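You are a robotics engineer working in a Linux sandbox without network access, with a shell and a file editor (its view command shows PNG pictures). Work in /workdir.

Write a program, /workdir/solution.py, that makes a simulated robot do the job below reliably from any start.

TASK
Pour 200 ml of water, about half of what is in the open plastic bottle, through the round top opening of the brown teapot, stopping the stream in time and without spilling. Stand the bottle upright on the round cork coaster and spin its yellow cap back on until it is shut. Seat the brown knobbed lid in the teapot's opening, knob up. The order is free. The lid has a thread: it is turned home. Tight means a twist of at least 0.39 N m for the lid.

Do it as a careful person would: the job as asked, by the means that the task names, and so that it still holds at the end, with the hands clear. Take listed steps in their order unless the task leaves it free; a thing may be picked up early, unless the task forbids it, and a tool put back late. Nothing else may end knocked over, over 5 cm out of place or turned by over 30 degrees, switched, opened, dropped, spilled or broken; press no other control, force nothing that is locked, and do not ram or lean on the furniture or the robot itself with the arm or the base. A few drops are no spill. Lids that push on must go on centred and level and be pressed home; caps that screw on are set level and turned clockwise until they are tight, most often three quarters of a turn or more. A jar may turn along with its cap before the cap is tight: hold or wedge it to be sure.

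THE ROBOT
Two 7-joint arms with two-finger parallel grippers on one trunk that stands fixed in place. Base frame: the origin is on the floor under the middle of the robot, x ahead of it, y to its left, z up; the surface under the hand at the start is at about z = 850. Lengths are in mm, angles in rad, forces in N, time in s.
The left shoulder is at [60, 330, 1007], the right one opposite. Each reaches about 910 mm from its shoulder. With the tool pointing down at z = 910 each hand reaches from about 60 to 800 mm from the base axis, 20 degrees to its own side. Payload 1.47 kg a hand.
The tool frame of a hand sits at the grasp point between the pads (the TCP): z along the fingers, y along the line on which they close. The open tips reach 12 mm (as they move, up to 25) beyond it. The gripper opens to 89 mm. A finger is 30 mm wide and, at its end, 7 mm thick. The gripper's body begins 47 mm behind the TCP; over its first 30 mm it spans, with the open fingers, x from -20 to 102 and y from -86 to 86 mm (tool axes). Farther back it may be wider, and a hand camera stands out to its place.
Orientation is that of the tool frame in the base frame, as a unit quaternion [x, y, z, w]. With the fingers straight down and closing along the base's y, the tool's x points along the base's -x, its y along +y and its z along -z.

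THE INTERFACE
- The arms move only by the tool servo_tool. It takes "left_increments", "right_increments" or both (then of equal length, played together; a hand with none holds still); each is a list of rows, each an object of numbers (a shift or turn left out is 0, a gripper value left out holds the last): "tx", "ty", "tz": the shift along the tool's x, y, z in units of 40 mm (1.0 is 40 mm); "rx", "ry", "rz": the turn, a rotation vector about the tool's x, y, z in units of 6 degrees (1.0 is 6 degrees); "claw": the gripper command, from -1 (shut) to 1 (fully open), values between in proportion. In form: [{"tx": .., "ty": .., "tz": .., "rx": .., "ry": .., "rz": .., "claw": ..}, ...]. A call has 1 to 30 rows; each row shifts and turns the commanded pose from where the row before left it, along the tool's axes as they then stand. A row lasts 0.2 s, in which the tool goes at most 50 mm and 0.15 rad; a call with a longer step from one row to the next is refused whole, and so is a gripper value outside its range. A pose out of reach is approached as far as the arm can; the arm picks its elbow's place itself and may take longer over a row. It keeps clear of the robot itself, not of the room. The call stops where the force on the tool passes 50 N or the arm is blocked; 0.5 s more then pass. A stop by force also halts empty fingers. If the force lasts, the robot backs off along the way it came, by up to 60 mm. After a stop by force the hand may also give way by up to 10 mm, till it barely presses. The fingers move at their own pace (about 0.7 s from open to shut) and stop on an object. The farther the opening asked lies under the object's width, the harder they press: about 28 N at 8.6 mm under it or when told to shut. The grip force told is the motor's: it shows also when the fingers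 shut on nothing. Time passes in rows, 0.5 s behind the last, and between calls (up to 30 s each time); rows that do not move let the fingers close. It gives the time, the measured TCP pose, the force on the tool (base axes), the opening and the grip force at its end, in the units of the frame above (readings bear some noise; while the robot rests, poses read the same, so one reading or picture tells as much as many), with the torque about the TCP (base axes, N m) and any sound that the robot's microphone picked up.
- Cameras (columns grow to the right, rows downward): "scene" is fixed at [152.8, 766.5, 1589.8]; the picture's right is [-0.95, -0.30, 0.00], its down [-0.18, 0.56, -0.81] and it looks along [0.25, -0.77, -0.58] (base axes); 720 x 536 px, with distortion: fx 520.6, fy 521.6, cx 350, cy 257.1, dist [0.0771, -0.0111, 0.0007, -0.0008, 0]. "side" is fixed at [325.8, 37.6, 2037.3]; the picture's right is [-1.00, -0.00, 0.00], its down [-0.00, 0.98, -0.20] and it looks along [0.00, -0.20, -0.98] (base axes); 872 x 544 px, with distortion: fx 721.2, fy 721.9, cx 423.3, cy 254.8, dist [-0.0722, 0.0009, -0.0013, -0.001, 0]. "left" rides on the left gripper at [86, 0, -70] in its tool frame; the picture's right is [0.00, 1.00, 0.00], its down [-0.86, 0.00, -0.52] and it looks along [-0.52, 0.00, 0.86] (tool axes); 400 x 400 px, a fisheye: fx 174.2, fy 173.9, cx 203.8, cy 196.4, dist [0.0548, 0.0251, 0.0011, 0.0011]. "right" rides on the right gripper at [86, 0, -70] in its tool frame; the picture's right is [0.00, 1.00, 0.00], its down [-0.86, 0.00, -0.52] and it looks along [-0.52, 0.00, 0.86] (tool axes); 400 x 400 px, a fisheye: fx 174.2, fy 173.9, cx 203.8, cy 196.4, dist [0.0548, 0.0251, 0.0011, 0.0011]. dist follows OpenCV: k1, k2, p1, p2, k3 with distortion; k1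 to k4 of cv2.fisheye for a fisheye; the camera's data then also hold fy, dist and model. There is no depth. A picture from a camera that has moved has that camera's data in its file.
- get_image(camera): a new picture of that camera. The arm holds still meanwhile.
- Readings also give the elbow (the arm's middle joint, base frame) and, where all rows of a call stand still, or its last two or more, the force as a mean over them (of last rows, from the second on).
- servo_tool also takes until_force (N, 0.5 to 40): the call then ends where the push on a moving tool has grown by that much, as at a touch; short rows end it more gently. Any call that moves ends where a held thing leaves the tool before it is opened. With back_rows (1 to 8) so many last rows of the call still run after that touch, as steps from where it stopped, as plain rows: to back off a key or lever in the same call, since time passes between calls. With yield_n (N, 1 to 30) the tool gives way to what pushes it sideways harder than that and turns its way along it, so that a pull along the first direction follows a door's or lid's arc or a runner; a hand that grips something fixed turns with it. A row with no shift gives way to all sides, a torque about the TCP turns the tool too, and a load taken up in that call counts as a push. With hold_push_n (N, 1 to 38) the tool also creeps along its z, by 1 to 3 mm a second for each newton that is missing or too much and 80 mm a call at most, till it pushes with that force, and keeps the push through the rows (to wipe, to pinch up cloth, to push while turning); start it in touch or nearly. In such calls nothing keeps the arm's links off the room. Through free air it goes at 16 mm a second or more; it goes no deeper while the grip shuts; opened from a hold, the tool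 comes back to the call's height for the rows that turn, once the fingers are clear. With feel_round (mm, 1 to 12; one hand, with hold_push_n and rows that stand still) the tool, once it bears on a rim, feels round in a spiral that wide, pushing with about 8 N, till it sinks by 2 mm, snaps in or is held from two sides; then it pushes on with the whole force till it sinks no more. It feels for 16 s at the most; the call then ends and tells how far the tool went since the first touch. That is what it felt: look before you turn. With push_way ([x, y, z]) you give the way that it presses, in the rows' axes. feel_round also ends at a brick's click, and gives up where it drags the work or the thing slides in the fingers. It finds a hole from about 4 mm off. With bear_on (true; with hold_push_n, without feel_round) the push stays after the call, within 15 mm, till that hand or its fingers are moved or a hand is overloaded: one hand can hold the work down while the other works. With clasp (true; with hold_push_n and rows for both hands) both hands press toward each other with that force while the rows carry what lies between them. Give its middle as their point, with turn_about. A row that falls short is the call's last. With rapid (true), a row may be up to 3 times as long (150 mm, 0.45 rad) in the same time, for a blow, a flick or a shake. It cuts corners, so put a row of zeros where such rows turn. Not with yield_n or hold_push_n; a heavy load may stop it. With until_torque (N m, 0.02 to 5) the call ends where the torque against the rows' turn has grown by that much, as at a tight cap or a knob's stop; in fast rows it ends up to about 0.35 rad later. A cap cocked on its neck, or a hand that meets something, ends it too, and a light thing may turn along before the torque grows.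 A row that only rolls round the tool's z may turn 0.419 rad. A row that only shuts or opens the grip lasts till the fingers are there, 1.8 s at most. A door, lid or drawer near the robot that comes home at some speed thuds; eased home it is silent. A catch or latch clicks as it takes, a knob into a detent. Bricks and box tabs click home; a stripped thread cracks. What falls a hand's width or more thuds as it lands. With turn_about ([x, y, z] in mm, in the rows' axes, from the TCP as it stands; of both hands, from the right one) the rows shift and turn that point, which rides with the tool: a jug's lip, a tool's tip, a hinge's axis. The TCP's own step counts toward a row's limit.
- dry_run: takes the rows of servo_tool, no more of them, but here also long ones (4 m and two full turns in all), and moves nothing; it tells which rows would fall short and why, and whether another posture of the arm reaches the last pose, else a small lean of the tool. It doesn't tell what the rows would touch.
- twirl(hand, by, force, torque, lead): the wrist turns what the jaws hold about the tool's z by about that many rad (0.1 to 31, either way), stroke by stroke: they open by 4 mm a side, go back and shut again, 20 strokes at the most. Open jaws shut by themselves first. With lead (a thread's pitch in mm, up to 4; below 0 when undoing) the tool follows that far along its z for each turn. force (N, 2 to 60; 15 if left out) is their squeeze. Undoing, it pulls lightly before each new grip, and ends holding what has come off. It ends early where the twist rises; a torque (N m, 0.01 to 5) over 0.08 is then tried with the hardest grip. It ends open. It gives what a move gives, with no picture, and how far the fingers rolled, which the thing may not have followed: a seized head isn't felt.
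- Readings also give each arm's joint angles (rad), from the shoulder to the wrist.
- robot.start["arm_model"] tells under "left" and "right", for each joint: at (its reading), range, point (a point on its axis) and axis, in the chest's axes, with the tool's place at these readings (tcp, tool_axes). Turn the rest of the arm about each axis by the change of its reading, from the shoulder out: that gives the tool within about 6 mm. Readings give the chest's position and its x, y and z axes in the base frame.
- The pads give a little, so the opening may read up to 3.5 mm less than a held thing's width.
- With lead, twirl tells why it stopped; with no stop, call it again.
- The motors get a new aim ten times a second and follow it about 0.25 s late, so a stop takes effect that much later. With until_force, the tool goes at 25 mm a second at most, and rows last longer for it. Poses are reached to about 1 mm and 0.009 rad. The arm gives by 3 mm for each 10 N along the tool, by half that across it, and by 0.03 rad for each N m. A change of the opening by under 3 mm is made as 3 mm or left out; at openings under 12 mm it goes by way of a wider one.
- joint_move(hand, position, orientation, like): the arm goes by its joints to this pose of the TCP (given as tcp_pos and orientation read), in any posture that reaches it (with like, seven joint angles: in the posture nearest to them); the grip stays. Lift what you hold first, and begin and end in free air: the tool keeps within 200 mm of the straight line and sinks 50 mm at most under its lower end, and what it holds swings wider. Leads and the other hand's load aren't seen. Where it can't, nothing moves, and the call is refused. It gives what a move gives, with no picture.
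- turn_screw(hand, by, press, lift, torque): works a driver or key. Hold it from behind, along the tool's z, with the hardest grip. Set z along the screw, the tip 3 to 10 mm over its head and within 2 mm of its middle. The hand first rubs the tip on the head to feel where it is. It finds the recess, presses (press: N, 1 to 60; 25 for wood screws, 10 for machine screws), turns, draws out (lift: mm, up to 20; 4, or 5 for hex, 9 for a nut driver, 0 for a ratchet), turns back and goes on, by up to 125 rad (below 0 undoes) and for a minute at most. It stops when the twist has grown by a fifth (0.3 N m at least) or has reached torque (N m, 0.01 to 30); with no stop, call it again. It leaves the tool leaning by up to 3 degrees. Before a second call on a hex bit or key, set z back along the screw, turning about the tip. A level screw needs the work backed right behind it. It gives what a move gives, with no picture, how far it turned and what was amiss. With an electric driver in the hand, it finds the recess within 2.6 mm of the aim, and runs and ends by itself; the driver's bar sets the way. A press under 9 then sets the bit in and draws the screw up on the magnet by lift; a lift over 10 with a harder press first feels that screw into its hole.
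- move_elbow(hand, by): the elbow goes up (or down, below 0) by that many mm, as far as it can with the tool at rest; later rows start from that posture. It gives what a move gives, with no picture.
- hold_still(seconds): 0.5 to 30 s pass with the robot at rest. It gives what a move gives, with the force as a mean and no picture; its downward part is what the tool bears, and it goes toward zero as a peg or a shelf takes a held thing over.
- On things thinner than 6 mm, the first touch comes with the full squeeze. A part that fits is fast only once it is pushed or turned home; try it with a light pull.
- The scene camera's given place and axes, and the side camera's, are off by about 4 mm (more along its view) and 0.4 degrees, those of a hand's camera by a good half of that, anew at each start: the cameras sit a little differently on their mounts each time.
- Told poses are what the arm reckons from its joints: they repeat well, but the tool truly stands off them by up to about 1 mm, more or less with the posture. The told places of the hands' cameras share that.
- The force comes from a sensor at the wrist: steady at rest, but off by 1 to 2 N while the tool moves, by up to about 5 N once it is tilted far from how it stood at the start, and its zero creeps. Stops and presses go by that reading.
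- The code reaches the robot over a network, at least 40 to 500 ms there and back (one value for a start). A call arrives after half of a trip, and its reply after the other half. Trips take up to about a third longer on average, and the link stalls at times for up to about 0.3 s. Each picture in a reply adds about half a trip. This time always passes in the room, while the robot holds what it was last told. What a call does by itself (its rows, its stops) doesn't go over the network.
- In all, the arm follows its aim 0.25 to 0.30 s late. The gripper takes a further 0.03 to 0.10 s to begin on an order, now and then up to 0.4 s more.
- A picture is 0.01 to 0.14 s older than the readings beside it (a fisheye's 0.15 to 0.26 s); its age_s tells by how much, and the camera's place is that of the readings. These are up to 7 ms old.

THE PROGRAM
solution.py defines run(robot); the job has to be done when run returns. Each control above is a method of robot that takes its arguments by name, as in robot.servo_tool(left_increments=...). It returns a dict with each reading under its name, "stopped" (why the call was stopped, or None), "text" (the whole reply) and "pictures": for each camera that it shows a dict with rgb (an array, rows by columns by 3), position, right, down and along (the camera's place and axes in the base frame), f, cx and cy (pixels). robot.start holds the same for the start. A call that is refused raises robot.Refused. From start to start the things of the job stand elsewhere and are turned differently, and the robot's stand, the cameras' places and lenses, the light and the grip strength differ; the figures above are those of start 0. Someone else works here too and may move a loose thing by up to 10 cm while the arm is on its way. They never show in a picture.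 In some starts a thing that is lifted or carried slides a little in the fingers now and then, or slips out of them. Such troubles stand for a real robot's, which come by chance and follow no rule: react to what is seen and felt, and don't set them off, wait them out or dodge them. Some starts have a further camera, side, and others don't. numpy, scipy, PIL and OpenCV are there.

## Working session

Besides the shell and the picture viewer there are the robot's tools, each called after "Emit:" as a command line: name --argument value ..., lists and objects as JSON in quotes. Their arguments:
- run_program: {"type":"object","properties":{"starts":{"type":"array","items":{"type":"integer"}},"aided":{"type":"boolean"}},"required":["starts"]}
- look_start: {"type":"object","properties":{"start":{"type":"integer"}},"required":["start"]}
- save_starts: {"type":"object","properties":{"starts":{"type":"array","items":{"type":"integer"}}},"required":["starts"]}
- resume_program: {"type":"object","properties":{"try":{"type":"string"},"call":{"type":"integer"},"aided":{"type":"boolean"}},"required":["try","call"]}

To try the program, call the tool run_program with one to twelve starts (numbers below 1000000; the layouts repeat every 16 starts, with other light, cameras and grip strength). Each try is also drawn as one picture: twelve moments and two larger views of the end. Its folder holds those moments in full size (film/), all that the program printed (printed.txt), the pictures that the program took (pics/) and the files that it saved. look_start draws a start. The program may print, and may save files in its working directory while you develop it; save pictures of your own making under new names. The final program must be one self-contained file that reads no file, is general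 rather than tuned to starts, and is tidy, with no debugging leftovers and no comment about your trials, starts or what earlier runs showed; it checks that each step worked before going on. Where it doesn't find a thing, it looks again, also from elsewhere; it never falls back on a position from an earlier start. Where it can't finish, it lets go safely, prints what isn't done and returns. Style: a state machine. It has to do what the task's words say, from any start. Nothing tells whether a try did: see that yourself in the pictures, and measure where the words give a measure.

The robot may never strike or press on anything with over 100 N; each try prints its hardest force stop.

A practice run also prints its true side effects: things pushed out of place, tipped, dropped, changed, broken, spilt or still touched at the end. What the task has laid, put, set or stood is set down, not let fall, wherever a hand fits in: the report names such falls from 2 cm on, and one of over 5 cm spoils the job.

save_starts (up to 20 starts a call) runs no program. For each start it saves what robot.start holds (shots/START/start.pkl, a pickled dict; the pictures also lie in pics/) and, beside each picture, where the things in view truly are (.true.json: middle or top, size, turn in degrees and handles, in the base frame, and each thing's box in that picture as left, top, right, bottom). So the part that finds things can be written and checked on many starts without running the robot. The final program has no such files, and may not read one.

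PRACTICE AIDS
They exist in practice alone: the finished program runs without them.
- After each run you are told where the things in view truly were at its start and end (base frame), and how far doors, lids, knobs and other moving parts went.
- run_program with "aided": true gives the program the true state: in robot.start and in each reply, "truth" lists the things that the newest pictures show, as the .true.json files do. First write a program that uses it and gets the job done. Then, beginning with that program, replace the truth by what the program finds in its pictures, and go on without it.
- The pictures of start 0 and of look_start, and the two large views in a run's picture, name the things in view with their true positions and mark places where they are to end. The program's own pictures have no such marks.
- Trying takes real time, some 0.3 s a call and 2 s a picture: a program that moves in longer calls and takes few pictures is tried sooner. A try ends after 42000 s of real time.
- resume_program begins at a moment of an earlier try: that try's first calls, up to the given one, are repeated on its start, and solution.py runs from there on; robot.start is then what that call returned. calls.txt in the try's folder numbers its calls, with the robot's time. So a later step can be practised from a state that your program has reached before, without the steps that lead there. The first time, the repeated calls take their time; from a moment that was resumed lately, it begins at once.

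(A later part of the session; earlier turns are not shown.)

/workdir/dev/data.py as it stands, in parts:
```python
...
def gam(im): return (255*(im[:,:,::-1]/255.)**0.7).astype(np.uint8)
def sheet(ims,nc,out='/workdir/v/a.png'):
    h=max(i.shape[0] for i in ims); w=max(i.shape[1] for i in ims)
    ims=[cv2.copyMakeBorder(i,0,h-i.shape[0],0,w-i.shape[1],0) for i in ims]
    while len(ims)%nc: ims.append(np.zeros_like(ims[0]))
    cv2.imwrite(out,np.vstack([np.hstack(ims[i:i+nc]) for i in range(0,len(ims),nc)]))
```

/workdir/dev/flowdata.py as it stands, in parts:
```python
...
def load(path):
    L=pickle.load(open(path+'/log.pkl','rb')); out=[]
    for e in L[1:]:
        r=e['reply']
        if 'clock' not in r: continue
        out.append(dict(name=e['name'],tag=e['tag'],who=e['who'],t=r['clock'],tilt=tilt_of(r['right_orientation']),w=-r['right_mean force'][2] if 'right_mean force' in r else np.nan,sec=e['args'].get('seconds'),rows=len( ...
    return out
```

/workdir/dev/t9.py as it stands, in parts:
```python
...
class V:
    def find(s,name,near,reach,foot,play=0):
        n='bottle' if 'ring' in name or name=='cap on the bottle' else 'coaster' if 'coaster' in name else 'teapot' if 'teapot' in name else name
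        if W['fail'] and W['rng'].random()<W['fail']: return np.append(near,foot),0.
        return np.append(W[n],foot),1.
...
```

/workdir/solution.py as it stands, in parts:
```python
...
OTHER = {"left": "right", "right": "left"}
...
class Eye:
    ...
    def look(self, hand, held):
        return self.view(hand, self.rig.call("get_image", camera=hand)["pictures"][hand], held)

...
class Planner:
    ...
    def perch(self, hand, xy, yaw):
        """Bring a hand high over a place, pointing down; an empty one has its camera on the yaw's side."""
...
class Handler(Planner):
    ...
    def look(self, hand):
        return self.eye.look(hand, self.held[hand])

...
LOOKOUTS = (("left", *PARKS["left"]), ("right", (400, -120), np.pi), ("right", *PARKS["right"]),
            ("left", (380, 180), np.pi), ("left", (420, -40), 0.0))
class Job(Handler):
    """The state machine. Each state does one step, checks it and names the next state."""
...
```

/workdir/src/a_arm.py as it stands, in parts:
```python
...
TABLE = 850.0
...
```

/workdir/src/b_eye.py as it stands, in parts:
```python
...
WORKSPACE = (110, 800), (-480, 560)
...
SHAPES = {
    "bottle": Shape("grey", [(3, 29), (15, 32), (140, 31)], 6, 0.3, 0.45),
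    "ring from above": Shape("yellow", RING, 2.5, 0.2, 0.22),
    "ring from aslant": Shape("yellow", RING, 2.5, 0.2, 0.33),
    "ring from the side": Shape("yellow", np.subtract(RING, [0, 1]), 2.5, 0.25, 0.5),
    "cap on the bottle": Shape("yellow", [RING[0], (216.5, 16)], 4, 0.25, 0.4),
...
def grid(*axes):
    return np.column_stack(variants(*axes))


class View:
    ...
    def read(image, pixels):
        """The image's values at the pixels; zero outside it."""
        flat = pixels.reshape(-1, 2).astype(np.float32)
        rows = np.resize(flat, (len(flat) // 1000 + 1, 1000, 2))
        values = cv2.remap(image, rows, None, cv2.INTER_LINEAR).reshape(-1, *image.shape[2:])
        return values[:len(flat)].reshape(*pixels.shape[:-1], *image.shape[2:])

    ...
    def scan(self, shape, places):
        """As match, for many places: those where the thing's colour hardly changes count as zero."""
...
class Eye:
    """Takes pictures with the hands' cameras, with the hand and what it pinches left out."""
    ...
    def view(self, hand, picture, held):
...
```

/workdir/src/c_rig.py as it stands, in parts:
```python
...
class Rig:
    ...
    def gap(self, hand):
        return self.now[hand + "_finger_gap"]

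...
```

Emit:
run_program --starts '[0,1]'

```text
start 0: the program ran to its end; ended at 381 s after 214 calls; force stops 0; side effects: none; picture: runs/016_start0/film.png
truly, at the start (base frame, mm): water bottle middle [279.0, -22.0, 956.0], turned -131.0 degrees; teapot middle [620.0, -264.0, 909.0], turned 5.0 degrees; coaster middle [376.0, 262.0, 853.0], turned -24.0 degrees; teapot lid middle [418.0, -127.0, 870.0], turned 160.0 degrees; rubber stamp middle [530.0, 50.0, 889.0], turned -80.0 degrees; ink pad middle [580.0, 200.0, 858.0], turned -90.0 degrees; lid middle [330.0, -100.0, 856.0], turned -90.0 degrees; stapled receipt bundle middle [391.0, -480.0, 865.0], turned -95.0 degrees; binder clip middle [650.0, 20.0, 858.0], turned -60.0 degrees; back blue clip middle [500.0, -551.0, 905.0], turned to 160.0 degrees (shut 0.0, open 160.0); clear plastic box middle [388.0, -547.0, 891.0], turned -92.0 degrees; front blue clip middle [276.0, -543.0, 905.0], turned to 160.0 degrees (shut 0.0, open 160.0)
truly, at the end (base frame, mm): water bottle middle [373.0, 264.0, 962.0], turned -127.0 degrees; teapot middle [620.0, -265.0, 909.0], turned 4.0 degrees; coaster middle [376.0, 263.0, 853.0], turned -24.0 degrees; teapot lid middle [624.0, -262.0, 979.0], turned 166.0 degrees; lid middle [373.0, 264.0, 1066.0], turned -81.0 degrees; rubber stamp middle [530.0, 50.0, 889.0], turned -80.0 degrees; ink pad middle [580.0, 200.0, 858.0], turned -90.0 degrees; printer feed button middle [757.0, 220.0, 937.0], slid to -0.0 (shut 0.0, open 3.0); binder clip middle [650.0, 20.0, 858.0], turned -60.0 degrees
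truly, parts that move: back blue clip turns from 0 (shut) to 160 (open) degrees: 160 at the start, 160 to 160 on the way, 160 at the end; front blue clip turns from 0 (shut) to 160 (open) degrees: 160 at the start, 160 to 160 on the way, 160 at the end; printer feed button slides from 0 (shut) to 3 (open) mm: -0 at the start, -0 to -0 on the way, -0 at the end
poured about 199 ml
at {'teapot': [623.0, -263.0], 'bottle': [371.0, 268.0], 'lid': [418.0, -127.0], 'coaster': [374.0, 263.0], 'cap': [329.0, -100.0]} spout 190 rolled [9.425, 4.52] t 381

start 1: the program ran to its end; ended at 404 s after 236 calls; force stops 0; side effects: none; picture: runs/016_start1/film.png
truly, at the start (base frame, mm): water bottle middle [479.0, -7.0, 956.0], turned 112.0 degrees; teapot middle [516.0, -204.0, 909.0], turned -176.0 degrees; coaster middle [236.0, 340.0, 853.0], turned -137.0 degrees; teapot lid middle [254.0, -292.0, 870.0], turned 2.0 degrees; lid middle [280.0, -50.0, 856.0], turned -90.0 degrees; stapled receipt bundle middle [341.0, -430.0, 865.0], turned -95.0 degrees; rubber stamp middle [480.0, 100.0, 889.0], turned -80.0 degrees; front blue clip middle [226.0, -493.0, 905.0], turned to 160.0 degrees (shut 0.0, open 160.0); clear plastic box middle [338.0, -497.0, 891.0], turned -92.0 degrees
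truly, at the end (base frame, mm): water bottle middle [232.0, 341.0, 962.0], turned -169.0 degrees; teapot middle [515.0, -203.0, 909.0], turned -177.0 degrees; coaster middle [237.0, 340.0, 853.0], turned -137.0 degrees; teapot lid middle [512.0, -204.0, 979.0], turned -50.0 degrees; front blue clip middle [226.0, -493.0, 905.0], turned to 160.0 degrees (shut 0.0, open 160.0); clear plastic box middle [338.0, -497.0, 891.0], turned -92.0 degrees; back blue clip middle [450.0, -501.0, 905.0], turned to 160.0 degrees (shut 0.0, open 160.0); stapled receipt bundle middle [341.0, -430.0, 865.0], turned -95.0 degrees
truly, parts that move: front blue clip turns from 0 (shut) to 160 (open) degrees: 160 at the start, 160 to 160 on the way, 160 at the end; back blue clip turns from 0 (shut) to 160 (open) degrees: 160 at the start, 160 to 160 on the way, 160 at the end; printer feed button slides from 0 (shut) to 3 (open) mm: -0 at the start, -0 to -0 on the way, -0 at the end
set_cap: the cap does not find the neck
survey: the bottle is not to be found
poured about 209 ml
NOT DONE: the cap screwed onto the bottle
at {'teapot': [512.0, -203.0], 'bottle': [234.0, 340.0], 'lid': [254.0, -291.0], 'coaster': [234.0, 338.0], 'cap': [279.0, -51.0]} spout 0 rolled [9.425] t 404
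```

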